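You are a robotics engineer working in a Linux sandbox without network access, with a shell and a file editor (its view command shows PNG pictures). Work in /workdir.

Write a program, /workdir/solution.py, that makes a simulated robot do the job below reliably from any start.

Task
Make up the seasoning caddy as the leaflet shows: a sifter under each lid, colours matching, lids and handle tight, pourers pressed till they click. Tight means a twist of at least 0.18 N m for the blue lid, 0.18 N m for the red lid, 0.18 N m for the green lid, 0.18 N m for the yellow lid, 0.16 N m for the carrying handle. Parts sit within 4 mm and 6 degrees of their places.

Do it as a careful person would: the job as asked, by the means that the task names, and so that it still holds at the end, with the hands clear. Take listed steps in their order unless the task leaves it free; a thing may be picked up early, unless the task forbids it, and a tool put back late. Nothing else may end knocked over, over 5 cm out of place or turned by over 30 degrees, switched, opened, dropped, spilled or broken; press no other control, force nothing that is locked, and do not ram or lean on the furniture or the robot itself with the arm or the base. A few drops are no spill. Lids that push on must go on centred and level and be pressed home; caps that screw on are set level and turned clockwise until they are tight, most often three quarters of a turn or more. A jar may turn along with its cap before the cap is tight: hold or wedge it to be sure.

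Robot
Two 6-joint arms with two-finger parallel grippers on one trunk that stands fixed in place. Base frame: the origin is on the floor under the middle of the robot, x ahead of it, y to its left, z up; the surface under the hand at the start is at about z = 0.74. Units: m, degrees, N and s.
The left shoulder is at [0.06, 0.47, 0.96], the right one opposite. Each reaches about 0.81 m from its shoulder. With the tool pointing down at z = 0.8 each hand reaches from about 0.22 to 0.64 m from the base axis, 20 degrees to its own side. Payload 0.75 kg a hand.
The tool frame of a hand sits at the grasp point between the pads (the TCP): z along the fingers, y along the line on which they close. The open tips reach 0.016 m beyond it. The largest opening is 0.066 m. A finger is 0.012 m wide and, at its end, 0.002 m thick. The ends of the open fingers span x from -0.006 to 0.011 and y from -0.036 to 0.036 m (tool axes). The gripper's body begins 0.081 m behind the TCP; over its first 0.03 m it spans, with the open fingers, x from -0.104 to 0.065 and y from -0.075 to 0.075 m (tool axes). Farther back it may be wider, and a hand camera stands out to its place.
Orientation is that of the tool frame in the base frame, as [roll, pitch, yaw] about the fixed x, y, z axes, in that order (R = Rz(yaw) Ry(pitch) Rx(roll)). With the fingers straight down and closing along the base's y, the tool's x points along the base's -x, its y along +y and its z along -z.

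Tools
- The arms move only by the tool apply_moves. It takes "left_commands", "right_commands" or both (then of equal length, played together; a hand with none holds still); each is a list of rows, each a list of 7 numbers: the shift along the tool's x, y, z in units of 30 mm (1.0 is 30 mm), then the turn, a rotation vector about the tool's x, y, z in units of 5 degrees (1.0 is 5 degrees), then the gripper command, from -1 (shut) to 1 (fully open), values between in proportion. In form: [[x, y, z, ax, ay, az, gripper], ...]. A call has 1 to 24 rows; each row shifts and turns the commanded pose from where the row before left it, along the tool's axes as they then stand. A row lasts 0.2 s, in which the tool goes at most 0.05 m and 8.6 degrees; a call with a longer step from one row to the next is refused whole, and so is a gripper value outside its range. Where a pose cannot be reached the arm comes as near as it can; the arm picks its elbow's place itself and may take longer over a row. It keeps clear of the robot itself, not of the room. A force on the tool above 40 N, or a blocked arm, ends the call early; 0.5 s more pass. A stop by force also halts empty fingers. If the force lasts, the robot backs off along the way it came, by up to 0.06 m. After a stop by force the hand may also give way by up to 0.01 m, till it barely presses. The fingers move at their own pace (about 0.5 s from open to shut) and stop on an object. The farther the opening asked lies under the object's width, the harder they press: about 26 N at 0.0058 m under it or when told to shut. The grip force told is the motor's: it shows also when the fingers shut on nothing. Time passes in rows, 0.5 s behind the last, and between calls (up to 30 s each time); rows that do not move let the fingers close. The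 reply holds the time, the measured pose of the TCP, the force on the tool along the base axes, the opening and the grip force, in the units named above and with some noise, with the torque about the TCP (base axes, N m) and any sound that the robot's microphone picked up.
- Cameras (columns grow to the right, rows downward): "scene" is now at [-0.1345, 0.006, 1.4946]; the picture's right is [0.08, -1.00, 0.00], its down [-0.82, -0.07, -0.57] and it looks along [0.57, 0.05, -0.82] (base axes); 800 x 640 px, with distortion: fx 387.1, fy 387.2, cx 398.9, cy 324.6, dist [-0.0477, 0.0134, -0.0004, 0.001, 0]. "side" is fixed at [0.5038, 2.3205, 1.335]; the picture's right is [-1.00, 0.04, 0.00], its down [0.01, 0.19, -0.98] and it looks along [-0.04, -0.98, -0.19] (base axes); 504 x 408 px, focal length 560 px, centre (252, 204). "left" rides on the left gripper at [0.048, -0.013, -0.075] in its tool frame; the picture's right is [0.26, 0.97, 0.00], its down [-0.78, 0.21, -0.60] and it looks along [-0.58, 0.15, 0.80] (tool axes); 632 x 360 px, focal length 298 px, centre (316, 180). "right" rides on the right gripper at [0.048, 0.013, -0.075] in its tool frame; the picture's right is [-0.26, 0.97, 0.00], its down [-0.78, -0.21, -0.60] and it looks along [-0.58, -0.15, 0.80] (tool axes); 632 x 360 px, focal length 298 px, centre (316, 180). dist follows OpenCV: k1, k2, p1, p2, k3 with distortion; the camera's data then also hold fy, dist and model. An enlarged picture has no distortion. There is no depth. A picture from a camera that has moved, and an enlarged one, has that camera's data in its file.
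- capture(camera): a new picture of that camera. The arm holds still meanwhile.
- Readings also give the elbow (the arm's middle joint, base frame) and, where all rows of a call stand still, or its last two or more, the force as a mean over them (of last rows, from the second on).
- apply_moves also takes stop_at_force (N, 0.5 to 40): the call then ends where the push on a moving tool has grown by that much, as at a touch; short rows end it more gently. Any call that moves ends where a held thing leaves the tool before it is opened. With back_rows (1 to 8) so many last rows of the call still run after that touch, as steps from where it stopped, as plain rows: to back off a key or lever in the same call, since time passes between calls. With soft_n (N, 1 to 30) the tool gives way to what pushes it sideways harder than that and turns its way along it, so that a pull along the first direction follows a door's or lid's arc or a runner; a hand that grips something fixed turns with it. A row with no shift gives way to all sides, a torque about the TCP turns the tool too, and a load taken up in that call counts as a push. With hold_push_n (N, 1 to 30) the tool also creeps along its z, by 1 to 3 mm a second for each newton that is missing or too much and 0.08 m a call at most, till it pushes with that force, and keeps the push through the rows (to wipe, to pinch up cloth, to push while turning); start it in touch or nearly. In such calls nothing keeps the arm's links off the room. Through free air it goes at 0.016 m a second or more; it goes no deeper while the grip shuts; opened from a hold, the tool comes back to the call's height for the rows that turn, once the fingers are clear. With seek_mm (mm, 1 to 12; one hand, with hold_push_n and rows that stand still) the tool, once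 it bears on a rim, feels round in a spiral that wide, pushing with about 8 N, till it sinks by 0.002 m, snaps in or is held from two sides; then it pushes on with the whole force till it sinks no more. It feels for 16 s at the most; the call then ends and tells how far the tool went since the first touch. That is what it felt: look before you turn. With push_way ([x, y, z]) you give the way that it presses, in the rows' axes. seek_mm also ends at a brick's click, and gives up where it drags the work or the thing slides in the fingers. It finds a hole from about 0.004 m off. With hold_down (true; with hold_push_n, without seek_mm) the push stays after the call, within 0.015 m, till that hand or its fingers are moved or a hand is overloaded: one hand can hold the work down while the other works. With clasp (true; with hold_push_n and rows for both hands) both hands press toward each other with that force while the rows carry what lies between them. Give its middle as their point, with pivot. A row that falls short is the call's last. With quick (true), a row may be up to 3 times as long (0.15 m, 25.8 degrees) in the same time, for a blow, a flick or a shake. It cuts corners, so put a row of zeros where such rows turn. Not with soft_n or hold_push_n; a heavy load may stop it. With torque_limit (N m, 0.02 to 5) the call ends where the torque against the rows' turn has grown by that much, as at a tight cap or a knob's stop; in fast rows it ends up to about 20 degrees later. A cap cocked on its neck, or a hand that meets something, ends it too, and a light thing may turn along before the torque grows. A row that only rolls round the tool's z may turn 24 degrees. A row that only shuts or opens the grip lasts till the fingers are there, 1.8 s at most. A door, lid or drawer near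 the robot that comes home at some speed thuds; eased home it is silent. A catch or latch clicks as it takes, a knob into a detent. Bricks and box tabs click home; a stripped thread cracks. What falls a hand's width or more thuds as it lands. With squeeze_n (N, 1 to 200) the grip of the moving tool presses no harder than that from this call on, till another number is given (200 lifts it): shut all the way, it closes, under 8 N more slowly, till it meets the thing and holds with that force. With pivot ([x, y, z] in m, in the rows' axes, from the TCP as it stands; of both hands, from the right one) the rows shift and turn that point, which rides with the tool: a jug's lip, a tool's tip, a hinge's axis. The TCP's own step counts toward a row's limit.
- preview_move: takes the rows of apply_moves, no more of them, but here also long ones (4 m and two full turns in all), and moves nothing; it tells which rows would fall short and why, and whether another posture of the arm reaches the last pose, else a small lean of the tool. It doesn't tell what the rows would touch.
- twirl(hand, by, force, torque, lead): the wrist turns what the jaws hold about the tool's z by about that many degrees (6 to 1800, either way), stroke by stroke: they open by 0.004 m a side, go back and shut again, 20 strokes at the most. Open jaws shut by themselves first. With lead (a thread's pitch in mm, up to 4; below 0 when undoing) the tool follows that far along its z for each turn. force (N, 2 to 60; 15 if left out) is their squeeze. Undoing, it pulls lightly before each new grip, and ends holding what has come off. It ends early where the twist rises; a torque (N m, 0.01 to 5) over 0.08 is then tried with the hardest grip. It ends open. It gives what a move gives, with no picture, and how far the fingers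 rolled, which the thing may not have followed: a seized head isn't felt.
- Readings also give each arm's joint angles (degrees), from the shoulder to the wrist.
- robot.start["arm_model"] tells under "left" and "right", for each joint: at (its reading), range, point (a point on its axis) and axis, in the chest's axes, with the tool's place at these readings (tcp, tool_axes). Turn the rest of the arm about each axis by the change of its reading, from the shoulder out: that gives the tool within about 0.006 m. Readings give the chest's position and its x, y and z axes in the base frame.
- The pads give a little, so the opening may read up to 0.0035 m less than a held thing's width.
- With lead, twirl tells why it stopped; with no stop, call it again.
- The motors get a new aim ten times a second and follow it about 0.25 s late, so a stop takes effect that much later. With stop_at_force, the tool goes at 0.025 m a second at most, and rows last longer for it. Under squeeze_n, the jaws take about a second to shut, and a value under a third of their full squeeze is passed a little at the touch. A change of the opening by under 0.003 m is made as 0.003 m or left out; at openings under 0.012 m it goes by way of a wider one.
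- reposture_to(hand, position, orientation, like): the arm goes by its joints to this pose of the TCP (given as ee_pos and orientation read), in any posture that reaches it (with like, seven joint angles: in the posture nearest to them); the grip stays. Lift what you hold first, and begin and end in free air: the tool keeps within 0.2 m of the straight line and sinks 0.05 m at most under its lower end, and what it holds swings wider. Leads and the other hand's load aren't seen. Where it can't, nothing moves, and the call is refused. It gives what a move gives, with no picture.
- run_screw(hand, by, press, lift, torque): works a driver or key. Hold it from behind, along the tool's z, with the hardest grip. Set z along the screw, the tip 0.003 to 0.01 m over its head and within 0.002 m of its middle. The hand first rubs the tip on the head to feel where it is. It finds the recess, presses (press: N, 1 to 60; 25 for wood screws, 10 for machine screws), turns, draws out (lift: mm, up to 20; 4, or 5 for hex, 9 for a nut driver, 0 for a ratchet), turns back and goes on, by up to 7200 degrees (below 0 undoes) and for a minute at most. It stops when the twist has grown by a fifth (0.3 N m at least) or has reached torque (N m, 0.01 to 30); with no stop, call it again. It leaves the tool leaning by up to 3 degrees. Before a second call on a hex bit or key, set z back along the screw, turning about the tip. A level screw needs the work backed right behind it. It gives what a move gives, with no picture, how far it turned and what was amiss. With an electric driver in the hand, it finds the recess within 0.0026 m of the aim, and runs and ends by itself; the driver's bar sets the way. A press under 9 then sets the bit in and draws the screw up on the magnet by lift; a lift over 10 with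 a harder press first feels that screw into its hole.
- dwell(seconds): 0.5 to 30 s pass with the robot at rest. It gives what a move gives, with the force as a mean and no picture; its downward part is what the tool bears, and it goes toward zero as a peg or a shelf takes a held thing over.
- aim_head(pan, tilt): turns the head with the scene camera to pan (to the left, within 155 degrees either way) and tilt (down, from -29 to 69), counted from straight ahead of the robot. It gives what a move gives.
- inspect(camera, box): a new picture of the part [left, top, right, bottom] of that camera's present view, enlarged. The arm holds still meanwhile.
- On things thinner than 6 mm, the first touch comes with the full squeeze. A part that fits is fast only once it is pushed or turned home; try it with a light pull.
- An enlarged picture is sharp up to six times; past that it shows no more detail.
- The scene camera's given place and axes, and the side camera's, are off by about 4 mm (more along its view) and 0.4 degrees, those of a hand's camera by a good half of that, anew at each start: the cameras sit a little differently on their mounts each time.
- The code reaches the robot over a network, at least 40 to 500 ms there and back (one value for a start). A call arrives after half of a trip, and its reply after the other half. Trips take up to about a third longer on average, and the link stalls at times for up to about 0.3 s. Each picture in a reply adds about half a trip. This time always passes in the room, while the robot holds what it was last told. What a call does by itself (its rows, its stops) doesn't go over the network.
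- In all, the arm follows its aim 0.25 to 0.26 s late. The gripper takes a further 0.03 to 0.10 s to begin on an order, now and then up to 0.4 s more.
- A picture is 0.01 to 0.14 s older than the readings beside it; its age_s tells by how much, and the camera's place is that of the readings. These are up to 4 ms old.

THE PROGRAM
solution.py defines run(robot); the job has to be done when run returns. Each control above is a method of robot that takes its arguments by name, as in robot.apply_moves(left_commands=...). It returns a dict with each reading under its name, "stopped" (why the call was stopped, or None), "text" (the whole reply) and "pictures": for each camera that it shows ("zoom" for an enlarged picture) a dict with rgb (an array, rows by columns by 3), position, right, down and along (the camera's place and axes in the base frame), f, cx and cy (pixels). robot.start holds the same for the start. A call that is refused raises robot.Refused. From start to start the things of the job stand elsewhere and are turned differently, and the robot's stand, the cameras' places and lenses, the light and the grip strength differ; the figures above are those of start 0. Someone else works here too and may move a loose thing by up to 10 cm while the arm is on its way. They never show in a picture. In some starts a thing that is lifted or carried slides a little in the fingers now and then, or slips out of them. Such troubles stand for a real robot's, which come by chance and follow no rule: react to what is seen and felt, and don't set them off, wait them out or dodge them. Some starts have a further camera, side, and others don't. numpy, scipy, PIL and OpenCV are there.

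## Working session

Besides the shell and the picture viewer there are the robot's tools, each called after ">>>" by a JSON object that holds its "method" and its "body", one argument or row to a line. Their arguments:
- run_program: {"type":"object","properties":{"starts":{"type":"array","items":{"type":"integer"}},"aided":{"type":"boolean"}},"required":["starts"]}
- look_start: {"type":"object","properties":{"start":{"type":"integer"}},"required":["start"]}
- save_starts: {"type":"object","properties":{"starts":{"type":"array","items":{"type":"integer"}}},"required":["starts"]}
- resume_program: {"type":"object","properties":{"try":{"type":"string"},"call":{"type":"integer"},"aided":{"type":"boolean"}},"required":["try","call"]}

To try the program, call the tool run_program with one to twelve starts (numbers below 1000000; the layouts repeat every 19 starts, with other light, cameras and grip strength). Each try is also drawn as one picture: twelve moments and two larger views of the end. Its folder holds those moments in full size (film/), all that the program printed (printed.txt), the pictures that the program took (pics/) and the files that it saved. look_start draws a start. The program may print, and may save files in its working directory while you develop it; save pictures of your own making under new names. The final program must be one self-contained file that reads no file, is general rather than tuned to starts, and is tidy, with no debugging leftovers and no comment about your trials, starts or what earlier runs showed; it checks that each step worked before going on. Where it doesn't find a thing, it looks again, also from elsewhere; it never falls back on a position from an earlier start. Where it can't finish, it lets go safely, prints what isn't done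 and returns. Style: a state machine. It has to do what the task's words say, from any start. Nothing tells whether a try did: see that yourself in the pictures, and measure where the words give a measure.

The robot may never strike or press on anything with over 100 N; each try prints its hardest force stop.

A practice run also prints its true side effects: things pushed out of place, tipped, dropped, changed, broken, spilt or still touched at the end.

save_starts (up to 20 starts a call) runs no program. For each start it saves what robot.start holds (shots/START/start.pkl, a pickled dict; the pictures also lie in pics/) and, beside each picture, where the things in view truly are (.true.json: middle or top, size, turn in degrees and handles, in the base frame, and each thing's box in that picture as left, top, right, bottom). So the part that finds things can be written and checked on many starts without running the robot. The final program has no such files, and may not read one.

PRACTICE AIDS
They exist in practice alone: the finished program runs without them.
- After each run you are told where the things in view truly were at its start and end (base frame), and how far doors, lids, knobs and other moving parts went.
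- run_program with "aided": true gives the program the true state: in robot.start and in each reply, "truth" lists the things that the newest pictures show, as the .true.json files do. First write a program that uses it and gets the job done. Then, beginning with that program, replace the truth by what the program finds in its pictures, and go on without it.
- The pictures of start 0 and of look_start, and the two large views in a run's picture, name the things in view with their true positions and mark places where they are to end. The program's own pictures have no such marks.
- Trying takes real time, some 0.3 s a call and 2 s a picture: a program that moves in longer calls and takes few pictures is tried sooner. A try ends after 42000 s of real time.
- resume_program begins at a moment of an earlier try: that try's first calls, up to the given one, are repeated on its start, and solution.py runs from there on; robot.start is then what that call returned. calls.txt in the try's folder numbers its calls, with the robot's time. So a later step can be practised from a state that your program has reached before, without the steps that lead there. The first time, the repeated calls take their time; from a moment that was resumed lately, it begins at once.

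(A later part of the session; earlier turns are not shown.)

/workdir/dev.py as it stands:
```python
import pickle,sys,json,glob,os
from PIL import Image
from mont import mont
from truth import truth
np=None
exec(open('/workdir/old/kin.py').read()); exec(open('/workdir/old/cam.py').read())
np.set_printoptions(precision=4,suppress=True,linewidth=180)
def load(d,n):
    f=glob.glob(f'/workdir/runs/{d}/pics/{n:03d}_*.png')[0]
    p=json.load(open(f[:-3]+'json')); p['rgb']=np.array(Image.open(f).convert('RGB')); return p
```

```bash
cd /workdir && cat src/80_job.py
```

```text
# ---------------------------------------------------------------- the job

PITCH = {"lid": 0.003, "handle": 0.00125}
# In N m: the twist that counts as tight, and what at least is allowed for the friction in the wrist.
TIGHT, LEAST_IDLE_TWIST = 0.18, 0.15
# Downward pushes in N: to seat a part, to keep a jar from turning along, and to make a pourer click.
SEATING_PUSH = 4.0
SCREW_PUSHES = (9.0, 13.0)
PRESS_PUSHES = (0, 6, 12, 16, 19, 22, 24, 26, 28, 30, 32)
# Where a part is tried again when it has met the rim of its seat.
RETRY_OFFSETS = [np.zeros(3), np.zeros(3), *(0.0013 * heading(np.array([0, 180, 90, 270]) * DEG))]
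ATTEMPTS = 6


class Job:
    """The state machine. Each state is a method that does its work and returns the next state."""

    def __init__(self, robot):
        self.robot = robot
        self.hands = [Hand(robot, side) for side in SIDES]
        self.eye = Eye(robot)
        self.world = None
        self.steps = list(ASSEMBLY)
        self.source = self.stance = self.seen_near = None
        self.slides = 0
        self.failures = Counter()

    def run(self, state):
        while state:
            try:
                state = state()
            except (Trouble, self.robot.Refused) as trouble:
                print(f"{self.doing()}: {trouble}")
                self.failures[len(self.steps)] += 1
                state = self.recover

    def doing(self):
        return step_name(*self.steps[0]) if self.steps else "clearing the hands"

    # -- moves that mind the room

    def other(self, hand):
        return self.hands[hand is self.hands[0]]

    def carrier(self):
        return next(hand for hand in self.hands if hand.held)

    def upper_first(self):
        return sorted(self.hands, key=lambda hand: -hand.pose()[0][2])

    def travel(self, hand, q, opening=None):
        """Takes a hand over everything to these joint readings."""
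        hand.opening = opening or hand.opening
        other = self.other(hand)
        route = None if q is None else plan_route(hand, Relief(self.world), hand.q, q, max(hand.opening, hand.width),
                                                  other.points(other.q, other.width))
        if route is None:
            raise Trouble(f"no free way for the {hand.name} hand")
        hand.run([q for a, b in itertools.pairwise(route) for q in joint_steps(a, b)])

    def hover(self, stance, point, height):
        """Takes the open hand at least this high over a stance, and returns its view of a point there."""
        self.travel(stance.hand, viewpoint(Relief(self.world), stance, point, height), OPEN)
        return stance.hand.look()

    def descend(self, stance, p, R, height):
        """Takes a hand to this height over a pose near a stance, and straight down to that pose."""
        hand = stance.hand
        q = hand.solve(p, R, stance.q)
        self.travel(hand, q if q is None else raised(hand, q, p[2] + height), None if hand.held else stance.opening)
        hand.move(p + 0.02 * UP, R)
        hand.settle(p, R)

    def reach(self, stance, part):
        """Takes the open hand down round a part that lies a little off where a stance expects it."""
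        self.descend(stance, grasp_point(part, stance.grasp, stance.R), stance.R, clearance(part, stance))

    def park(self, *hands):
        for hand in hands or self.upper_first():
            if not hand.parked():
                self.travel(hand, hand.rest)
                hand.restart(hand.rest)

    # -- looks at the caddy

    def see_caddy(self, hand, view):
        """Brings the caddy's pose up to date from a hand's view. Returns whether it has stayed where it was."""
        last, other = self.world.caddy, self.other(hand)
        covering = ([hand.carried()] if hand.held else []) + ([] if other.parked() else [other])
        if not follow_caddy(self.world, view, covering):
            raise Trouble(f"the {hand.name} camera does not make out the caddy")
        return norm(self.world.caddy.p - last.p) + 0.15 * abs(wrap(self.world.caddy.yaw - last.yaw)) < 0.008

    def see_work(self, hand):
        """Looks at the part in a hand and at its seat. Returns whether both have stayed where they were."""
        view = hand.look()
        steady = [hand.see_load(view), self.see_caddy(hand, view)]
        follow_stack(self.world, view.without([hand.carried()]), self.steps[0][1])
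        return all(steady)

    def see_seated(self, stance):
        """Hovers over a stance, and returns the part of the present step as the camera sees it on its seat; or None."""
        part, site = self.steps[0]
        top, seat = self.world.on_caddy(part.kind, site), SEATS[part.kind]
        view = self.hover(stance, top.mark, clearance(top, stance))
        if not self.see_caddy(stance.hand, view):
            raise Trouble("the caddy has moved")
        view = view.without(self.world.before(top, view.p))
        fits = [fit_part([view], self.world.seat(part, site, height), np.diag([0.0015, 0.0015, 0.003]),
                         np.diag([1, 1, 0]) * DEG, (0.004, 0.003, 0.002, 0.001, 0.001))[0]
                for height in np.arange(seat.home, seat.rest + 0.007, 0.003)]
        found = max(fits, key=lambda fit: fit.plainness(view) - 5 * abs(fit.p[2] - top.p[2]))
        return found if found.plainness(view) > PLAIN else None

    def sight_top(self, stance):
        """Hovers over a stance, and returns the part of the present step upright where the camera sees it."""
        top = self.see_seated(stance)
        if top is None:
            raise Trouble("it is not seen on its seat")
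        self.world.fit(top.righted(), self.steps[0][1])
        return top.righted()

    def to_go(self, part):
        """How far the part of the present step stands above its home."""
        return part.p[2] - self.world.caddy.site(self.steps[0][1], SEATS[part.kind].home)[2]

    # -- states: getting ready

    def set_up(self):
        """Takes stock of the table, and calibrates each hand on the caddy."""
        for hand in self.hands:
            hand.restart(hand.rest)
        world = self.eye.first_survey()
        self.eye.survey(world, SIDES)
        for hand in self.hands:
            hand.calibrate(world.caddy)
        self.world = world
        return self.survey

    def survey(self):
        self.park()
        if not self.steps:
            return self.finish
        part, site = self.steps[0]
        self.eye.survey(self.world, SIDES if self.world.missing else [USUAL_SIDE[part.kind]])
        return self.slide

    def slide(self):
        """Draws the caddy to where both hands can work on it."""
        part, site = self.steps[0]
        path = plan_slide(self.world) if self.slides < 8 else None
        hand, pinch, count = plan_pinch(self.world, self.hands, path) if path else (None, None, 0)
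        if hand is None:
            return self.check if (part.kind, site) in self.world.fitted else self.fetch
        self.slides += 1
        wall = pinch[0]
        p, R = pinch_pose(path[0], *pinch)
        stance = Stance(0, hand, None, p, R, hand.solve(p, R), wall.width + 0.016)
        if not self.see_caddy(hand, self.hover(stance, p, 0.04)):
            raise Trouble("the caddy has moved")
        self.descend(stance, *pinch_pose(self.world.caddy, *pinch), 0.04)
        hand.close_on(wall.width)
        hand.run(hand.path([pinch_pose(caddy, *pinch) for caddy in path[1:count]]), free=False)
        hand.release(stance.opening)
        self.world.caddy = path[count - 1]
        hand.rise(0.04)
        return self.survey

    # -- states: bringing a part

    def candidates(self):
        """The loose parts that would do for the present step."""
        wanted = self.steps[0][0]
        return [part for part in self.world.loose if (part.kind, part.colour) == (wanted.kind, wanted.colour)]

    def target(self):
        part, site = self.steps[0]
        return self.world.seat(part, site, SEATS[part.kind].rest)

    def search(self):
        """Looks over the table with the hands' cameras for a part that the scene camera does not show."""
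        for hand in self.hands:
            for spot, q in plan_lookouts(self.world, hand):
                self.travel(hand, q, OPEN)
                find_missing(self.world, hand.look(), [self.steps[0][0]], spot, 0.16)
                if self.candidates():
                    self.park()
                    return self.fetch
            self.park()
        raise Trouble("it is nowhere to be seen")

    def fetch(self):
        """Picks the part up so that the same hand can seat it."""
        if not self.candidates():
            return self.search
        plans = [(plan_transfer(self.hands, Relief(self.world, [part]), part, self.target()), part)
                 for part in self.candidates()]
        plans = [(*plan, part) for plan, part in plans if plan]
        if not plans:
            return self.relay
        _, stance, _, part = min(plans, key=lambda plan: plan[0])
        return self.place if self.pick(part, stance) else self.fetch

    def relay(self):
        """Moves the part to a spot from which a hand can seat it."""
        for part in self.candidates():
            plan = plan_relay(self.world, self.hands, Relief(self.world, [part]), part, self.target())
            if plan:
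                _, pick, drop, spot = plan
                if not self.pick(part, pick):
                    return self.fetch
                self.set_down(drop, spot)
                return self.survey
        raise Trouble("no hand can bring it")

    def pick(self, part, stance):
        """Takes a part up. False if, seen from near by, it lies so differently that it needs a new plan."""
        hand = stance.hand
        self.park(self.other(hand))
        view = self.hover(stance, part.mark, clearance(part, stance))
        self.world.loose.remove(part)
        found = refind(self.world, view, part, 0.009)
        if found is None:
            raise Trouble(f"the {hand.name} camera does not see it where it was")
        if angle_between(part.axis, found.axis) > 8 * DEG and part is not self.seen_near:
            self.world.loose.append(found)
            self.seen_near = found
            return False
        stance = stance._replace(R=between(part.axis, found.axis) @ stance.R)
        self.reach(stance, found)
        p = grasp_point(found, stance.grasp, stance.R)
        if hand.pose()[0][2] > p[2] + 0.002:
            # A fingertip stands on a tray's rim, and comes off it as the fingers draw in.
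            hand.grip(width_at(part, stance.grasp.height) + 0.002)
            hand.settle(p, stance.R)
        hand.take(found, stance.grasp)
        self.source = found
        hand.rise(0.04)
        hand.check_load()
        return True

    def set_down(self, stance, part):
        """Sets what a hand holds down in the pose of this part, and lets go."""
        hand = stance.hand
        self.descend(stance, *hand.placing(part.p, stance.R, part.axis), 0.035)
        hand.release(stance.opening)
        self.world.loose.append(part)
        hand.rise(clearance(part, stance))

    def put_away(self, hand):
        """Sets what a hand holds down on a bare spot near by, or else where it came from."""
        relief = Relief(self.world)
        spots = itertools.islice(free_spots(self.world, relief, hand.held, (hand.pose()[0] + self.source.p) / 2), 40)
        options = [(stance, spot) for spot in [*spots, self.source] for stance in stances(hand, relief, spot, hand.grasp, 0.035)[:1]]
        if not options:
            raise Trouble(f"the {hand.name} hand finds no place for the {hand.held}")
        self.set_down(*min(options, key=lambda option: option[0].cost))

    def place(self):
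        """Sets the held part into its seat and lets go. Where it meets the rim, it is lifted and tried again."""
        hand, (part, site) = self.carrier(), self.steps[0]
        for offset in RETRY_OFFSETS:
            stance = self.line_up(hand)
            if self.insert(hand, stance.R, offset):
                break
        else:
            raise Trouble("it does not go into its seat")
        seated = hand.carried()
        hand.release(stance.opening)
        self.world.fit(part.posed(at_height(seated.mark, self.target().p[2])), site)
        hand.rise(clearance(seated, stance))
        self.stance = stance
        return self.check

    def over_seat(self, hand, near, height, offset=0):
        """The tool pose nearest to the axes `near` that holds the part upright at this height in or over its seat."""
        return hand.placing(self.world.seat(*self.steps[0], height).p + offset, near)

    def line_up(self, hand):
        """Holds the part just over its seat, and returns the stance in which to lower it."""
        entry = SEATS[hand.held.kind].entry
        for _ in range(5):
            options = stances(hand, Relief(self.world), self.target(), hand.grasp, 0.03)
            if not options:
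                raise Trouble(f"the {hand.name} hand cannot reach its seat")
            stance = min(options, key=lambda stance: stance.cost + 0.2 * norm(stance.q - hand.q))
            self.travel(hand, hand.solve(*self.over_seat(hand, stance.R, entry + 0.016), stance.q))
            if self.see_work(hand):
                hand.move(*self.over_seat(hand, stance.R, entry + 0.008))
                if self.see_work(hand):
                    return stance
        raise Trouble("things keep moving")

    def insert(self, hand, near, offset):
        """Lowers the held part into its seat. If it does not go in, lifts it again and returns False."""
        seat = SEATS[hand.held.kind]

        def pose(height):
            return self.over_seat(hand, near, height, offset)

        def is_down():
            part = hand.carried()
            return part.p[2] < self.target().p[2] + 0.4 * (seat.entry - seat.rest) and part.axis[2] > np.cos(8 * DEG)

        hand.settle(*pose(seat.entry + 0.004))
        above = pose(seat.entry + 0.014)
        hand.move(*pose(seat.rest - 0.002), step=0.005, free=False)
        if not is_down():
            hand.move(*pose(seat.rest - 0.002), force=-SEATING_PUSH * UP, free=False)
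            hand.ease()
        hand.see_load(hand.look())
        if is_down():
            return True
        hand.move(*above, free=False)
        return False

    def check(self):
        """Looks whether the part sits in its seat, if need be from several sides."""
        part, site = self.steps[0]
        found = None
        for stance in itertools.islice(self.viewing_stances(), 3):
            self.park(self.other(stance.hand))
            found, target = self.see_seated(stance) or found, self.target()
            if found and norm((found.p - target.p)[:2]) < 0.003 and found.p[2] < target.p[2] + 0.003 \
                    and found.axis[2] > np.cos(5 * DEG):
                self.world.fit(part.posed(at_height(found.p, min(found.p[2], target.p[2]))), site)
                self.world.align(site, found.mark)
                return {"lid": self.screw, "handle": self.screw, "pourer": self.press}.get(part.kind, self.step_done)
        del self.world.fitted[part.kind, site]
        self.world.loose += [found] if found else []
        raise Trouble("it does not sit in its seat")

    def viewing_stances(self):
        """The stance in which the part was set in, if the hand is still there; then others, each unlike those before."""
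        part, site = self.steps[0]
        used = [self.stance] if self.stance and not self.stance.hand.parked() else []
        yield from used
        for stance in plan_pick(self.hands, self.at_site(), self.world.on_caddy(part.kind, site), GRIPS[part.kind]):
            if not any(alike(stance.R, other.R) for other in used):
                used.append(stance)
                yield stance

    # -- states: fastening a part

    def at_site(self):
        """The relief without the parts at the present step's site."""
        return Relief(self.world, [key for key in self.world.fitted if key[1] == self.steps[0][1]])

    def screw(self):
        """Runs a lid or the handle down its thread. The handle comes tight so, as the caddy holds against it."""
        part, site = self.steps[0]
        run = plan_stroke(self.hands, self.at_site(), self.world.on_caddy(part.kind, site))
        if run is None:
            raise Trouble("no hand can turn it")
        self.park(self.other(run[0].hand))
        cap = self.sight_top(run[0])
        for push in SCREW_PUSHES:
            tight = self.turn(run, cap, push, feel=part.kind == "handle")
            cap = self.sight_top(run[0])
            if part.kind == "lid" and self.to_go(cap) < 0.002:
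                break
            if tight and self.to_go(cap) < 0.0025:
                return self.step_done
        if part.kind == "handle":
            raise Trouble("it does not come tight")
        return self.tighten

    def tighten(self):
        """One hand holds a jar while the other twists its lid tight."""
        site = self.steps[0][1]
        jar, lid = self.world.on_caddy("jar", site), self.world.on_caddy("lid", site)
        plan = plan_tightening(self.hands, self.at_site(), jar, lid)
        if plan is None:
            raise Trouble("the hands cannot both reach it")
        _, hold, run = plan
        holder, turner = hold.hand, run[0].hand
        self.park(turner)
        self.reach(hold, jar.posed(at_height(self.sight_top(hold).p, jar.p[2])))
        holder.close_on(width_at(jar, hold.grasp.height))
        holding = holder.q
        tight = self.turn(run, self.sight_top(run[0]), SEATING_PUSH, feel=True)
        self.park(turner)
        holder.run([holding], free=False)
        holder.release(hold.opening)
        holder.rise(clearance(lid, hold))
        if not tight or self.to_go(self.sight_top(hold)) > 0.0025:
            raise Trouble("it does not come tight")
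        return self.step_done

    def turn(self, run, cap, push, feel):
        """Turns a cap home, stroke by stroke, and takes the hand off. With feel, returns whether it came tight."""
        hand = run[0].hand
        self.reach(run[0], cap)
        hand.run(hand.path([(grasp_point(cap, stance.grasp, stance.R), stance.R) for stance in run[1:5]]))
        limit = max(hand.twist(), LEAST_IDLE_TWIST) + TIGHT if feel else None
        sinking, over = PITCH[cap.kind] * swept(run) / (2 * np.pi), 0
        for _ in np.arange(0, max(self.to_go(cap), 0) + (0.0015 if feel else 0.0005), sinking):
            over += hand.stroke(run, cap, push, limit)
            cap = cap.shifted(-np.clip(self.to_go(cap), 0, sinking) * UP)
            if over >= 2:
                break
        self.world.fit(cap, self.steps[0][1])
        hand.rise(clearance(cap, run[0]))
        return over >= 2

    def press(self):
        """Presses a pourer by its collar, with a fingertip on each side of its spout, till it clicks."""
        if any(hand.heard_click for hand in self.hands):
            return self.step_done
        part, site = self.steps[0]
        options = plan_pick(self.hands, self.at_site(), self.world.on_caddy(part.kind, site), PRESS)
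        if not options:
            raise Trouble("no hand can press it")
        stance = options[0]
        hand, R = stance.hand, stance.R
        self.park(self.other(hand))
        pourer = self.sight_top(stance)
        # Leaning fingers bear with a corner of their tips.
        p = grasp_point(pourer, stance.grasp, R) - 0.004 * min(stance.grasp.angle / (15 * DEG), 1) * R[:, 0]
        self.descend(stance._replace(opening=0.014), p + 0.004 * UP, R, 0.035)
        for push in PRESS_PUSHES:
            hand.run([hand.solve(p, R, stance.q)], force=-push * UP, free=False)
            if hand.heard_click:
                break
        hand.move(p + 0.01 * UP, R, free=False)
        hand.rise(0.025)
        if not hand.heard_click:
            raise Trouble("it does not click")
        self.sight_top(stance)
        return self.step_done

    def step_done(self):
        print(f"{self.doing()}: done")
        self.steps.pop(0)
        for hand in self.hands:
            hand.mishaps, hand.heard_click = [], False
        return self.survey

    # -- states: trouble, and the end

    def recover(self):
        """Takes the hands off the work after a failure, and puts back what they hold."""
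        failures = self.failures[len(self.steps)]
        if failures > ATTEMPTS + 2:
            return self.give_up
        for hand in self.upper_first() if self.world else []:
            if hand.held and not hand.has_load():
                if norm((hand.carried().p - self.target().p)[:2]) < 0.02:
                    # It may have dropped into its seat, which is checked next.
                    self.world.fit(self.target(), self.steps[0][1])
                hand.held = None
            if not hand.parked():
                hand.mishaps.append(hand.pose()[1])
                hand.withdraw()
            if hand.held:
                self.put_away(hand)
            self.park(hand)
            hand.restart(hand.rest)
        if failures >= ATTEMPTS:
            return self.give_up
        return self.survey if self.world else self.set_up

    def give_up(self):
        """Lowers whatever a hand still holds onto what lies under it, lets go, and tells what is left."""
        for hand in self.hands:
            with contextlib.suppress(Trouble, self.robot.Refused):
                if hand.held:
                    points = hand.points(hand.q, hand.width)
                    hand.move(hand.pose()[0] - np.min(points[:, 2] - Relief(self.world).under(points, 0.002)) * UP, step=0.012)
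                    hand.held = None
                if not hand.parked():
                    hand.withdraw()
        print("Not done:", ", ".join(step_name(*step) for step in self.steps) or "clearing the hands")

    def finish(self):
        print("The caddy is made up.")


def run(robot):
    job = Job(robot)
    job.run(job.set_up)
```

```bash
cd /workdir && cat src/55_world.py src/70_eye.py
```

```text
# ---------------------------------------------------------------- the table as last seen

SPICES = ("blue", "red", "green", "yellow")
SAUCES = ("black", "orange")
# Each part with its site on the caddy, in the leaflet's order.
ASSEMBLY = ([(Part("jar", c), c) for c in SPICES] + [(Part("sifter", "white"), c) for c in SPICES]
            + [(Part("lid", c), c) for c in SPICES] + [(Part("cruet", c), c) for c in SAUCES]
            + [(Part("pourer", c), c) for c in SAUCES] + [(Part("holder", "steel"), "steel"), (Part("handle", "wood"), "stud")])
# The height of a part's foot over the wells' floors where it enters its seat, where it rests in it, and where it is home.
Seat = namedtuple("Seat", "entry rest home")
SEATS = {
    "jar": Seat(WELL_DEPTH, 0.0, 0.0),
    "cruet": Seat(WELL_DEPTH, 0.0, 0.0),
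    "holder": Seat(WELL_DEPTH, 0.0, 0.0),
    "sifter": Seat(0.070, 0.064, 0.064),
    "lid": Seat(0.074, 0.060, 0.0536),
    "pourer": Seat(0.104, 0.0965, 0.0956),
    "handle": Seat(0.030, 0.020, 0.015),
}
SLEEVE = (0.097, 0.069)
# The plate that the arms stand on.
PLATE_FRONT, PLATE_TOP = 0.19, 0.836


def step_name(part, site):
    return f"sifter on the {site} jar" if part.kind == "sifter" else str(part)


class World:
    """What stands on the table: the boards, the loose parts, and the parts on the caddy."""

    def __init__(self, caddy):
        self.caddy = caddy
        self.leaflet = self.edge = None
        self.trays = {}
        self.loose = []
        self.fitted = {}

    @property
    def missing(self):
        """The parts whose place is not known."""
        wanted, found = (Counter((part.kind, part.colour) for part in parts)
                         for parts in ([part for part, _ in ASSEMBLY], self.parts()))
        return [Part(*key) for key in (wanted - found).elements()]

    def fit(self, part, site):
        self.fitted[part.kind, site] = part.into(self.caddy.p, self.caddy.R)

    def on_caddy(self, kind, site):
        return self.fitted[kind, site].out_of(self.caddy.p, self.caddy.R)

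    def stack(self, site):
        """The parts at a site, from the lowest up."""
        return [self.on_caddy(kind, at) for kind, at in self.fitted if at == site]

    def align(self, site, point):
        """Notes that the parts at a site stand on the upright line through a point."""
        for part in self.stack(site):
            self.fit(part.posed(at_height(point, part.p[2])), site)

    def seat(self, part, site, height):
        """A part upright over its seat, with its foot at this height over the wells' floors."""
        point, under = self.caddy.site(site, height), [other for other in self.stack(site) if other.kind != part.kind]
        return part.posed(at_height(under[0].p, point[2]) if under else point)

    def sleeve(self):
        return Part("sleeve", "steel", at_height(self.trays["right"].at(*SLEEVE), TRAY_FLOOR))

    def parts(self):
        return self.loose + [self.on_caddy(*key) for key in self.fitted]

    def before(self, part, eye):
        """The parts beside this one that lie nearer to an eye."""
        return [other for other in self.parts()
                if norm((other.middle - part.middle)[:2]) > 0.015 and norm(other.middle - eye) < norm(part.middle - eye)]

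    def floor(self, points):
        """The points of the table or of a tray that lie straight under these."""
        points = np.array(points, float)
        points[..., 2] = np.where(np.any([tray.outside(points) < 0 for tray in self.trays.values()], 0), TRAY_FLOOR, TABLE)
        return points

    def floor_round(self, point, reach):
        return self.floor(level_grid(point[:2] - reach, point[:2] + reach, TABLE, 0.003).reshape(-1, 3))


class Relief:
    """The heights of all that stands on the table, on a grid; and the stances found among them so far."""

    CELL, LOW = 0.002, np.array([0.0, -0.9])
    GRID = level_grid(LOW, (1.0, 0.9), TABLE, CELL)

    def __init__(self, world, without=(), caddy=True):
        heights = np.where(self.GRID[..., 0] < PLATE_FRONT, PLATE_TOP, TABLE).astype(np.float32)
        self.trays = list(world.trays.values())
        for tray in self.trays:
            outside = tray.outside(self.GRID)
            heights[outside < 0] = Tray.LEVEL
            heights[outside < -RIM - 0.001] = TRAY_FLOOR
        behind, aside = np.moveaxis(world.leaflet.local(self.GRID)[..., :2], -1, 0)
        slope = np.minimum((behind + 0.006) / LEAFLET_SLOPE[0], Leaflet.LENGTH) * LEAFLET_SLOPE[2]
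        heights = np.maximum(heights, np.float32(TABLE + slope * (np.abs(aside) < Leaflet.WIDTH / 2 + 0.005)))
        parts = [world.sleeve()] + [part for part in world.loose if part not in without]
        if caddy:
            heights[world.caddy.outside(self.GRID) < 0] = TOP
            parts += [world.on_caddy(*key) for key in world.fitted if key not in without]
            parts.append(Part("stud", "steel", world.caddy.site("stud", WELL_DEPTH)))
        slices = [np.vstack(pair) for part in parts for pair in itertools.pairwise(part.rings(0.006, 24))]
        layer = np.zeros_like(heights)
        for points in sorted(slices, key=lambda points: points[:, 2].max()):
            hull = cv2.convexHull(np.int32(np.rint((points[:, 1::-1] - self.LOW[::-1]) / self.CELL)))
            cv2.fillConvexPoly(layer, hull, points[:, 2].max())
        self.grown = {0: np.maximum(heights, layer)}
        self.stances = {}

    def cells(self, points):
        index = np.rint((points[..., :2] - self.LOW) / self.CELL).astype(int)
        return tuple(np.clip(index[..., k], 0, self.GRID.shape[k] - 1) for k in (0, 1))

    def under(self, points, margin):
        """The height of the tallest thing within a margin of each point, seen from above."""
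        size = round(margin / self.CELL)
        if size not in self.grown:
            y, x = np.ogrid[-size:size + 1, -size:size + 1]
            self.grown[size] = cv2.dilate(self.grown[0], np.uint8(x * x + y * y <= size * size + 1))
        return self.grown[size][self.cells(points)]

    def clears(self, points, margin, above=0.001):
        return bool(np.all(points[..., 2] > self.under(points, margin) + above))

    def past_rim(self, point, points):
        """How far the low ones among these points reach past the middle of a tray's rim, seen from a point."""
        low = points[points[:, 2] < Tray.LEVEL + 0.002]
        return max(np.max((tray.outside(low) + RIM / 2) * -np.sign(tray.outside(point)), initial=-1.0) for tray in self.trays)

    def bare_room(self, height):
        """For each cell, how far off the nearest thing higher than this is; below zero inside one."""
        bare = np.uint8(self.grown[0] <= height)
        return self.CELL * (cv2.distanceTransform(bare, cv2.DIST_L2, 5) - cv2.distanceTransform(1 - bare, cv2.DIST_L2, 5))


# ---------------------------------------------------------------- the scene camera

WORK_AREA = np.array([0.47, 0.07])
SIDES = {"left": 1, "right": -1}
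USUAL_SIDE = {"jar": "left", "cruet": "left", "pourer": "left", "holder": "left",
              "sifter": "right", "lid": "right", "handle": "right"}


def turned(kind, x, y, degrees):
    return [kind(x, y, angle * DEG) for angle in degrees]


def fit_caddy(world, view, covering=(), reaches=(0.004, 0.002, 0.001)):
    """The caddy fitted to a view, starting from where it was; None if it is not there."""
    caddy, share = fit_board(view.without([*world.parts(), *covering]), world.caddy, reaches)
    return caddy if share > 0.65 else None


def follow_caddy(world, view, covering=()):
    """Brings the caddy's pose up to date from a view, if that shows enough of it. False if it is not made out."""
    last = world.caddy
    if last.in_sight(view.without([*world.parts(), *covering])) < 50:
        return True
    found = fit_caddy(world, view, covering)
    if found is None:
        world.caddy = search_caddy(view.without(covering), last.p, 0.13, last.yaw + np.arange(-60, 61, 2) * DEG)[0]
        found = fit_caddy(world, view, covering, (0.008, 0.006, 0.004, 0.002, 0.001))
    world.caddy = found or last
    return found is not None


def follow_stack(world, view, site):
    """Brings the place of the parts at a site up to date, as far as a view shows one of them."""
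    for k in range(len(world.stack(site))):
        part, *above = world.stack(site)[k:]
        clear = view.without([*above, *world.before(part, view.p)])
        found = fit_part([clear], part, np.diag([0.001, 0.001, 0.0005]), np.zeros((3, 3)))[0]
        if found.match(clear) > 0.45:
            world.align(site, found.p)


def refind(world, view, part, reach):
    """A resting part as a view shows it, within reach of where it was; None if it is not there."""
    view = view.without(world.before(part, view.p))
    found = refine_resting(view, part, reach, np.arange(-3, 4) * (2 if part.kind == "handle" else 10) * DEG)
    if part.kind == "pourer":
        # From one side a standing pourer looks much like a lying one, so each view judges that anew.
        found = likeliest(view, [found, find_resting(view, part, world.floor_round(part.mark, 0.018))])
    return found if found.plainness(view) > PLAIN else None


def find_missing(world, view, parts, around, reach):
    """Looks for these missing parts on the floor round a point, and notes those that the view shows."""
    view = view.without(world.parts())
    view.hide(world.caddy.place(box(*zip(-Caddy.HALF, Caddy.HALF), (TABLE - TOP, 0), 1)), 2)
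    view.hide(world.leaflet.edges(view.p)[0][0], 3)
    view.hide(np.vstack([world.edge.place(box((0, 0), (-1, 1), (0, 0), 0.1)),
                         box((0, PLATE_FRONT), (-1, 1), (TABLE, PLATE_TOP), 0.1)]), 2)
    floor = world.floor_round(around, reach)
    floor = floor[(world.caddy.outside(floor) > 0.005) & (world.edge.local(floor)[:, 0] > -0.01)]
    for part in parts:
        for other in world.loose:
            floor = floor[~other.holds(floor + 0.008 * UP, BULK[other.kind], 0.008)]
        fits = [find_resting(view, part, floor)]
        if part.kind == "handle":
            fits.append(fit_part([view], part.posed(world.sleeve().p), 0.003 * np.eye(3), np.diag([2, 2, 0]) * DEG,
                                 (0.005, 0.003, 0.002, 0.001))[0])
        found = likeliest(view, fits)
        if found and found.match(view) > SURE[part.kind]:
            found.hide_in(view)
            world.loose.append(found)


class Eye:
    """The scene camera, set right by its first view of the caddy."""

    def __init__(self, robot):
        self.robot = robot
        self.wide = self.pose = self.gain = None

    def tile(self, xs, ys, zs=(TABLE, TABLE)):
        """An enlarged view of a box."""
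        pixels = self.wide.project(box(xs, ys, zs, 1))
        frame = [*np.maximum(pixels.min(0), 0), *np.minimum(pixels.max(0), self.wide.size)]
        picture = self.robot.inspect(camera="scene", box=[float(v) for v in frame])["pictures"]["zoom"]
        return View(picture, self.pose, self.gain)

    def middle(self, y):
        return self.tile((0.2, 0.76), (y - 0.22, y + 0.22))

    def beside(self, y):
        return self.tile((0.25, 0.7), (y - 0.21, y + 0.21), (TABLE, TABLE + 0.06))

    def find_caddy(self):
        for pan in (8, -10, 26):
            self.robot.aim_head(pan=pan, tilt=50)
            picture = self.robot.capture(camera="scene")["pictures"]["scene"]
            self.pose, self.wide = None, View(picture, gain=ROOM_GREY / np.median(picture["rgb"].reshape(-1, 3), 0))
            caddy = search_caddy(self.wide, WORK_AREA, 0.25, np.arange(0, 360, 3) * DEG)[0]
            self.gain = BAMBOO / caddy.colour(self.wide)
            view = self.middle(caddy.p[1])
            caddy = fit_board(view, caddy, (0.008, 0.006, 0.004, 0.002))[0]
            view, _, share = register(view, caddy)
            if share > 0.7:
                self.pose = view.p, view.R
                self.wide = View(picture, self.pose, self.gain)
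                return caddy
        raise Trouble("the caddy is nowhere to be seen")

    def first_survey(self):
        """Finds the caddy, the trays, the leaflet and the table's edge."""
        world = World(self.find_caddy())
        for side, sign in SIDES.items():
            y = world.caddy.p[1] + 0.31 * sign
            view = self.beside(y)
            world.trays[side] = fit_board(view, search(view, turned(Tray, 0.48, y, range(-8, 9, 2)), 0.09, 0.005, 2)[0])[0]
        x, y = np.mean([tray.p[:2] for tray in world.trays.values()], 0)
        leaflet = search(self.wide, turned(Leaflet, x + 0.2, y, range(-12, 13, 2)), (0.12, 0.15), 0.007)[0]
        world.leaflet = fit_board(self.wide, leaflet, (0.008, 0.005))[0]
        world.edge = search(self.wide, turned(TableEdge, x - 0.22, y, np.arange(-3, 3.1, 0.5)), (0.06, 0), 0.003)[0]
        return world

    def survey(self, world, sides):
        """Brings the caddy and the loose parts on these sides of it up to date."""
        y = np.mean([tray.p[1] for tray in world.trays.values()])
        areas = {side: (self.beside(world.trays[side].p[1]), world.trays[side].p) for side in sides}
        areas["middle"] = self.middle(y), np.array([WORK_AREA[0], y])
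        if not follow_caddy(world, areas["middle"][0]):
            raise Trouble("the caddy is not made out")
        for part in sorted(world.loose, key=lambda part: part.p[0]):
            view, centre = min(areas.values(), key=lambda area: abs(area[1][1] - part.p[1]))
            if abs(centre[1] - part.p[1]) < 0.21:
                world.loose.remove(part)
                hidden = part.in_sight(view.without(world.before(part, view.p))) < 0.5 * part.in_sight(view)
                found = part if hidden else refind(world, view, part, 0.006)
                world.loose += [found] if found else []
        for usual in (True, False):
            for side, (view, centre) in areas.items():
                parts = [part for part in world.missing if (USUAL_SIDE[part.kind] == side) == usual]
                find_missing(world, view, sorted(parts, key=lambda part: list(USUAL_SIDE).index(part.kind)), centre, 0.25)
```

```bash
cd /workdir && cat src/00_head.py src/40_caddy.py; cat exp/full.py; cat exp/dev.py
```

```text
"""Makes up the seasoning caddy in the order of its leaflet.

Lengths are in metres and angles in radians unless a name says otherwise.
"""
import contextlib
import copy
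import functools
import itertools
from collections import Counter, namedtuple

import cv2
import numpy as np
from scipy.sparse import csgraph, csr_matrix
from scipy.spatial import cKDTree
from scipy.spatial.transform import Rotation

DEG = np.pi / 180
UP = np.array([0.0, 0.0, 1.0])
TABLE = 0.74


class Trouble(Exception):
    """A step did not work out; the message says what was seen or felt."""




# ---------------------------------------------------------------- the caddy and its surroundings

TOP = 0.765
WELL_DEPTH = 0.013
WELLS = {"blue": (-0.108, -0.038, 0.0242), "red": (-0.036, -0.038, 0.0242), "green": (0.036, -0.038, 0.0242),
         "yellow": (0.108, -0.038, 0.0242), "black": (-0.108, 0.038, 0.0232), "orange": (0.108, 0.038, 0.0232),
         "steel": (0.05, 0.04, 0.0162)}
SITES = {name: well[:2] for name, well in WELLS.items()} | {"stud": (-0.012, 0.030)}
TRAY_FLOOR, RIM = 0.744, 0.003
LEAFLET_SLOPE = rot_y(30 * DEG) @ UP


def straight_edge(start, end, inward, step):
    """Points along an edge short of its ends, each with the way inward and the way along."""
    start, end = np.array(start, float), np.array(end, float)
    shares = np.linspace(0, 1, int(norm(end - start) / step) + 1)[1:-1]
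    return [(start + s * (end - start), inward, unit(end - start)) for s in shares]


def rectangle_edges(half, step):
    corners = np.array([[1, 1, 0], [-1, 1, 0], [-1, -1, 0], [1, -1, 0]]) * [*half, 0]
    return [row for a, b in zip(corners, np.roll(corners, -1, 0)) for row in straight_edge(a, b, unit(-a - b), step)]


class Board(Outlined):
    """A flat-sided thing on the table: its place, at its own height LEVEL, and its turn."""

    def __init__(self, x, y, yaw):
        self.state = np.array([x, y, yaw], float)
        self.p, self.yaw, self.R = np.array([x, y, self.LEVEL]), yaw, rot_z(yaw)

    def at(self, x, y, z=0.0):
        return self.p + self.R @ [x, y, z]

    def place(self, points):
        return self.p + points @ self.R.T

    def local(self, points):
        return (points - self.p) @ self.R

    def shifted(self, shift):
        return type(self)(*(self.p + shift)[:2], self.yaw)

    def outside(self, points):
        """How far points lie outside its rectangle, seen from above."""
        return np.max(np.abs(self.local(points)[..., :2]) - self.HALF, -1)

    def edges(self, eye):
        points, inward, along = np.array(self.EDGES).transpose(1, 0, 2) @ self.R.T
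        return [(self.p + points, inward, along, self.COLOUR)]


class Caddy(Board):
    LEVEL, HALF, COLOUR = TOP, np.array([0.15, 0.075]), "bamboo"
    EDGES = rectangle_edges(HALF, 0.005) + [(r * out + [x, y, 0], out, np.cross(out, UP)) for x, y, r in WELLS.values()
                                            for out in heading(np.arange(0, 360, 10) * DEG)]

    def site(self, name, height=0.0):
        """The point over a well or the stud at this height above the wells' floors."""
        return self.at(*SITES[name], height - WELL_DEPTH)

    def colour(self, view):
        """The colour of its wood in the raw picture."""
        points, inward = self.edges(view.p)[0][:2]
        pixels = view.project(points + 0.005 * inward)
        return np.median(sample(view.raw, pixels[view.shows(pixels)]), 0)


class Tray(Board):
    LEVEL, HALF, COLOUR = 0.751, np.array([0.14, 0.13]), "cream"
    # Its near side shows down to the foot of the wall.
    EDGES = [(point - 0.007 * UP * (inward[0] > 0.5), inward, along) for point, inward, along in rectangle_edges(HALF, 0.014)]


class Leaflet(Board):
    """The leaflet's stand, placed by the middle of its foot."""
    LEVEL, COLOUR, WIDTH, LENGTH = TABLE, "white", 0.42, 0.297
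    EDGES = straight_edge((0, -WIDTH / 2, 0.002), (0, WIDTH / 2, 0.002), LEAFLET_SLOPE, 0.02)
    for y in (-WIDTH / 2, WIDTH / 2):
        EDGES += straight_edge((0, y, 0), LENGTH * LEAFLET_SLOPE + (0, y, 0), (0, -np.sign(y), 0), 0.02)


class TableEdge(Board):
    LEVEL, COLOUR = TABLE, "white"
    EDGES = straight_edge((0, -0.4, 0), (0, 0.4, 0), (1, 0, 0), 0.015)


def search_caddy(view, around, reach, yaws):
    """The pose at which the caddy's pattern best matches the wood in a view, and how well (0 to 1)."""
    cell, half = 0.004, 44
    span = reach + half * cell
    grid = level_grid(around[:2] - span, around[:2] + span, TOP, cell)
    pixels = view.project(grid)
    smooth = blur(view.rgb, max(0.7, 0.3 * cell * view.scale(at_height(around, TOP))))
    image = np.float32((2 * likeness(sample(smooth, pixels), "bamboo") - 1) * view.shows(pixels))
    offsets = level_grid([-half * cell] * 2, [(half + 0.5) * cell] * 2, 0, cell)
    best = (-1.0, None)
    for yaw in yaws:
        local = (offsets @ rot_z(yaw))[..., :2]
        outside = np.max(np.abs(local) - Caddy.HALF, -1)
        in_well = np.any([norm(local - [x, y]) < r for x, y, r in WELLS.values()], 0)
        pattern = np.float32(np.where(in_well, -1.0, np.where(outside < 0, 1.0, -0.5 * (outside < 0.02))))
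        scores = cv2.matchTemplate(image, pattern, cv2.TM_CCORR) / np.abs(pattern).sum()
        i, j = np.unravel_index(scores.argmax(), scores.shape)
        if scores[i, j] > best[0]:
            best = (scores[i, j], Caddy(*grid[i + half, j + half, :2], yaw))
    return best[1], best[0]


def fit_board(view, board, reaches=(0.004, 0.002, 0.001)):
    """Fits a board's pose to its edges in a view. Returns it, and the share of its edges in sight that fit."""
    for reach in reaches:
        pixels = max(2.0, reach * view.scale(board.p))
        points, found, normal, seen = board.trace(view, pixels)
        local, start, kind = board.local(points), board.state, type(board)

        def residual(x):
            return misfit(view, kind(*x).place(local), found, normal), (x - start) / [0.01, 0.01, 0.1]
        board = kind(*gauss_newton(residual, start, 2, max(0.5, pixels / 5))[0])
    fitting = np.abs(residual(board.state)[0]) < max(1.2, 0.0012 * view.scale(board.p))
    return board, fitting.sum() / max(seen, len(board.EDGES) / 7)


def register(view, caddy, reaches=(0.008, 0.006, 0.004, 0.002, 0.001, 0.001)):
    """Moves a view's camera till it sees the caddy where that stands. Returns it, its edges and their share."""
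    first = view
    x = np.zeros(6)
    for reach in reaches:
        pixels = max(2.0, reach * view.scale(caddy.p))
        points, found, normal, seen = caddy.trace(view, pixels)

        def residual(x):
            return misfit(first.moved(x, caddy.p), points, found, normal), x / ([0.1] * 3 + [0.03] * 3)
        x = gauss_newton(residual, x, 2, max(0.4, pixels / 6))[0]
        view = first.moved(x, caddy.p)
    good = np.abs(residual(x)[0]) < 0.9
    return view, (points[good], found[good], normal[good]), good.sum() / max(seen, 60)
VERBOSE=False
_turn0=Job.turn
def _turn(self,run,cap,push,feel):
    log('  turn',run[0].hand.name,'tilt %.0f'%(run[0].grasp.angle/DEG),'x%d'%len(run),'open %.0f'%(run[0].opening*1e3),'to go %.1f'%(self.to_go(cap)*1e3),push)
    return _turn0(self,run,cap,push,feel)
Job.turn=_turn
_ease0=Hand.ease
def _ease(h):
    log('    ease Fz',h.force[2],'twists',np.array(TW)); TW.clear(); _ease0(h)
Hand.ease=_ease
def run(robot):
    job=begin(robot); drive(job,job.set_up)
TW=[]; _twist0=Hand.twist
def _twist(h): TW.append(_twist0(h)); return TW[-1]
Hand.twist=_twist
import pickle, time, sys, types, os, glob
from PIL import Image
np.set_printoptions(precision=2,suppress=True,linewidth=200)
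class Proxy:
    def __init__(s,robot): s.attach(robot); s.n=0; s.start=dict(robot.start); s.t=0
    def attach(s,robot): s.__dict__['robot']=robot; s.Refused=robot.Refused
    def __getstate__(s): return dict(n=s.n,t=s.t,start={k:v for k,v in s.start.items() if k!='pictures'})
    def __setstate__(s,d): s.__dict__.update(d)
    def __getattr__(s,name):
        f=getattr(s.__dict__['robot'],name)
        def call(**k):
            s.n+=1; r=f(**k); s.last=r; s.t=r.get('t',s.t)
            odd=[l for l in r['text'].split('\n') if l and not l.startswith(('left','right','t:','chest','head','truth','mean','stops so far'))] if name in('apply_moves','dwell') else []
            if odd: log('TEXT',str(odd)[:300])
            return r
        return call
def _register():
    m=types.ModuleType(__name__); m.__dict__.update(globals()); sys.modules[__name__]=m
_LOG=open('dev.log','a') if 'runs' in os.getcwd() else sys.stdout
JOB=[None]
def log(*a): print('[%d %.0fs]'%(JOB[0].robot.n,JOB[0].robot.t) if JOB[0] else '',*a,file=_LOG,flush=True)
def checkpoint(job,name=''):
    _register(); keep=[h.sightings for h in job.hands]
    for h in job.hands: h.sightings=[]
    wide=job.eye.wide; job.eye.wide=copy.copy(wide); job.eye.wide.rgb=job.eye.wide.hidden=job.eye.wide.raw=None; pickle.dump(job,open(f'ck_{job.robot.n}.pkl','wb')); job.eye.wide=wide; log('checkpoint',name,'%dMB'%(__import__('resource').getrusage(0).ru_maxrss//1024))
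    for h,k in zip(job.hands,keep): h.sightings=k
def restore(robot,run,n):
    _register(); job=pickle.load(open(glob.glob(f'/workdir/runs/{run}*/ck_{n}.pkl')[0],'rb')); job.robot.attach(robot); JOB[0]=job
    return job
def dump(name,obj):
    _register(); pickle.dump(obj,open(name+'.pkl','wb'))
def truth_now(job,*names):
    T=job.robot.capture(camera='scene').get('truth') or []
    for t in T:
        if any(n in t['name'] for n in names): log('   truth',t['name'],t['centre'],t['yaw'],t['tilt'])
def shot(tag,v,*parts):
    im=np.ascontiguousarray(np.clip(v.rgb*(1-.35*v.hidden[...,None]),0,255).astype(np.uint8))
    for p in parts:
        for g in p.edges(v.p):
            for u in v.project(g[0]):
                if np.all(np.abs(u)<5000): cv2.circle(im,(int(round(u[0])),int(round(u[1]))),1,(255,0,255),-1)
    cv2.putText(im,'%d %s'%(JOB[0].robot.n,tag),(5,20),0,.6,(255,255,0),2)
    Image.fromarray(im).save('v_%04d_%s.jpg'%(JOB[0].robot.n,tag),quality=88)
def keep(tag,v,**k):
    v2=copy.copy(v); gain=v.rgb.reshape(-1,3).sum(0)/v.raw.reshape(-1,3).sum(0); v2.rgb=None; v2.hidden=np.packbits(v.hidden>0); v2.raw=cv2.imencode('.png',v.raw)[1]
    dump('k_%04d_%s'%(JOB[0].robot.n,tag),dict(view=v2,gain=gain,**k))
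def _wrap(owner,name,after):
    if 'runs' not in os.getcwd(): return
    f=owner[name] if isinstance(owner,dict) else getattr(owner,name)
    def g(*a,**k):
        before=after(None,*a,pre=True)
        try: r=f(*a,**k)
        except Trouble as e: after(e,*a,pre=before); raise
        after(r,*a,pre=before); return r
    g.__name__=name
    if isinstance(owner,dict): owner[name]=g
    else: setattr(owner,name,g)
NAMES={'jar':dict(blue='salt',red='chilli',green='pepper',yellow='cumin'),'cruet':dict(black='soy',orange='vinegar')}
def true_off(part):
    T=JOB[0].robot.last.get('truth') or []
    T=[t for t in T if part.kind in t['name'] and norm(t['centre']-part.middle)<.04]
    if not T: return ''
    t=min(T,key=lambda t:norm(t['centre']-part.middle)); return 'TRUE-est %s tilt %s/%.0f'%(np.round((t['centre']-part.middle)*1e3,1),t['tilt'],np.arccos(part.axis[2])/DEG)+(' %s %s'%(t.get('size'),t.get('foot_top_z')) if part.kind=='handle' else '')
def _see_load(r,h,v,pre):
    if pre is True:
        if 'runs' in os.getcwd(): keep('load',v,held=h.held,pose=h.pose(),grasp=h.grasp,width=h.width)
        return h.held
    log('  load',h.held,'shift',(h.held.p-pre.p)*1e3,'axis',(h.held.axis-pre.axis)/DEG,'clar %.2f'%h.carried().clarity(v),'w %.1f'%(h.width*1e3),'ang %.0f'%(h.grasp.angle/DEG),true_off(h.carried()),'' if r is True else r); shot('load',v,h.carried())
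def _refind(r,w,v,part,reach,pre):
    if pre is True: return 0
    if v.size[0]==632:
        log('  refind',part,*((((r.middle-part.middle)*1e3),'turn %.0f'%(angle_between(r.axis,part.axis)/DEG),'plain %.2f'%r.plainness(v.without(w.before(r,v.p))),true_off(r)) if r else ('NONE',))); shot('refind',v,r or part)
    elif r is None: log('  scene lost',part,part.p)
def _follow(r,w,v,*a,pre):
    if pre is True: return w.caddy
    d=(w.caddy.state-pre.state)*[1e3,1e3,1/DEG]
    if not r or np.abs(d).max()>1 or v.size[0]!=632: log('  caddy','hand' if v.size[0]==632 else 'scene',r,d,w.caddy.state*[1e3,1e3,1/DEG])
    if not r: shot('nocaddy',v.without([*w.parts(),*(a[0] if a else [])]),w.caddy)
LASTVIEW=[None]
_look0=Hand.look
def _look(h): LASTVIEW[0]=_look0(h); return LASTVIEW[0]
Hand.look=_look
def _seated(r,job,st,pre):
    if pre is True: return 0
    part=job.target(); v=LASTVIEW[0]; ok=isinstance(r,Part)
    log('  seated',part,st.hand.name[0]+'%.0f'%(st.grasp.angle/DEG),*(((r.p-part.p)*1e3,r.axis[:2]/DEG,'plain %.2f'%r.plainness(v.without(job.world.before(r,v.p))),true_off(r)) if ok else (r,))); shot('seated',v,r if ok else part)
def _move(r,h,p,*a,pre):
    if pre is True: return 0
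    if VERBOSE: log('    move',h.name,'err',(h.pose()[0]-p)*1e3,'F',h.force,('foot z %.1f'%((h.carried().p[2]-TOP+WELL_DEPTH)*1e3)) if h.held else '')
VERBOSE=True
_wrap(Hand,'see_load',_see_load); _wrap(globals(),'refind',_refind); _wrap(globals(),'follow_caddy',_follow); _wrap(Job,'see_seated',_seated); _wrap(Hand,'move',_move)
def _work(r,job,h,pre):
    site=job.steps[0][1]; st=job.world.stack(site)
    if pre is True: return st[0].into(job.world.caddy.p,job.world.caddy.R).p if st else 0
    T=job.robot.last.get('truth') or []; w=job.world; load=h.held and h.carried()
    near=lambda p:[np.array(t['centre']) for t in T if p.kind in t['name'] and norm(t['centre']-p.middle)<.03]
    msg='stack moved %s'%np.round((st[0].into(w.caddy.p,w.caddy.R).p-pre)[:2]*1e3,1) if st else ''
    cad=[t for t in T if 'caddy' in t['name'] and 'handle' not in t['name']]
    if load and near(load):
        if st and near(st[0]): base=near(st[0])[0]-st[0].middle
        elif cad and not st:
            yaw=w.caddy.yaw+wrap(2*(cad[0]['yaw']*DEG-w.caddy.yaw))/2; base=Caddy(*cad[0]['centre'][:2],yaw).site(site)-w.caddy.site(site)
        else: base=None
        if base is not None:
            e=(near(load)[0]-load.middle-base)*1e3; R=h.pose()[1]; y=unit(R[:,1]*[1,1,0]); msg+=' REL %s %s %.1f %.1f'%(load.kind,h.name[0],e@np.cross(y,UP),e@y)
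    if msg: log('     ',msg)
_wrap(Job,'see_work',_work)
def drive(job,state,until=lambda job,state:False):
    while state and not until(job,state):
        name=state.__name__
        if name in('fetch','place','screw','press','tighten','recover','finish','relay','search'): checkpoint(job,name+' '+job.doing())
        t0=time.process_time()
        try: state=state()
        except (Trouble,job.robot.Refused) as trouble:
            log('TROUBLE',name,job.doing(),trouble); print(f'{job.doing()}: {trouble}'); job.failures[len(job.steps)]+=1; state=job.recover
    return state
def begin(robot):
    job=Job(Proxy(robot)); JOB[0]=job; return job
def only(job,*keys): job.steps=[(p,s) for p,s in ASSEMBLY if (p.kind,s) in keys or p.kind in keys]
_follow0=Arm.follow
def _follow_logged(self,qs,force=(0,0,0),torque=(0,0,0),free=True,**k):
    q0,aim0,play=self.q.copy(),self.aim.copy(),self.play.copy()
    r=_follow0(self,qs,force,torque,free,**k)
    if 'runs' in os.getcwd():
        with open('follow.pkl','ab') as f: pickle.dump(dict(n=self.robot.n,hand=self.name,q0=q0,aim0=aim0,play=play,qs=np.array(qs),q=self.q,aim=self.aim,free=free,force=force,held=self.held and self.held.kind,F=self.force,T=self.torque,stop=r),f)
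    return r
Arm.follow=_follow_logged
```

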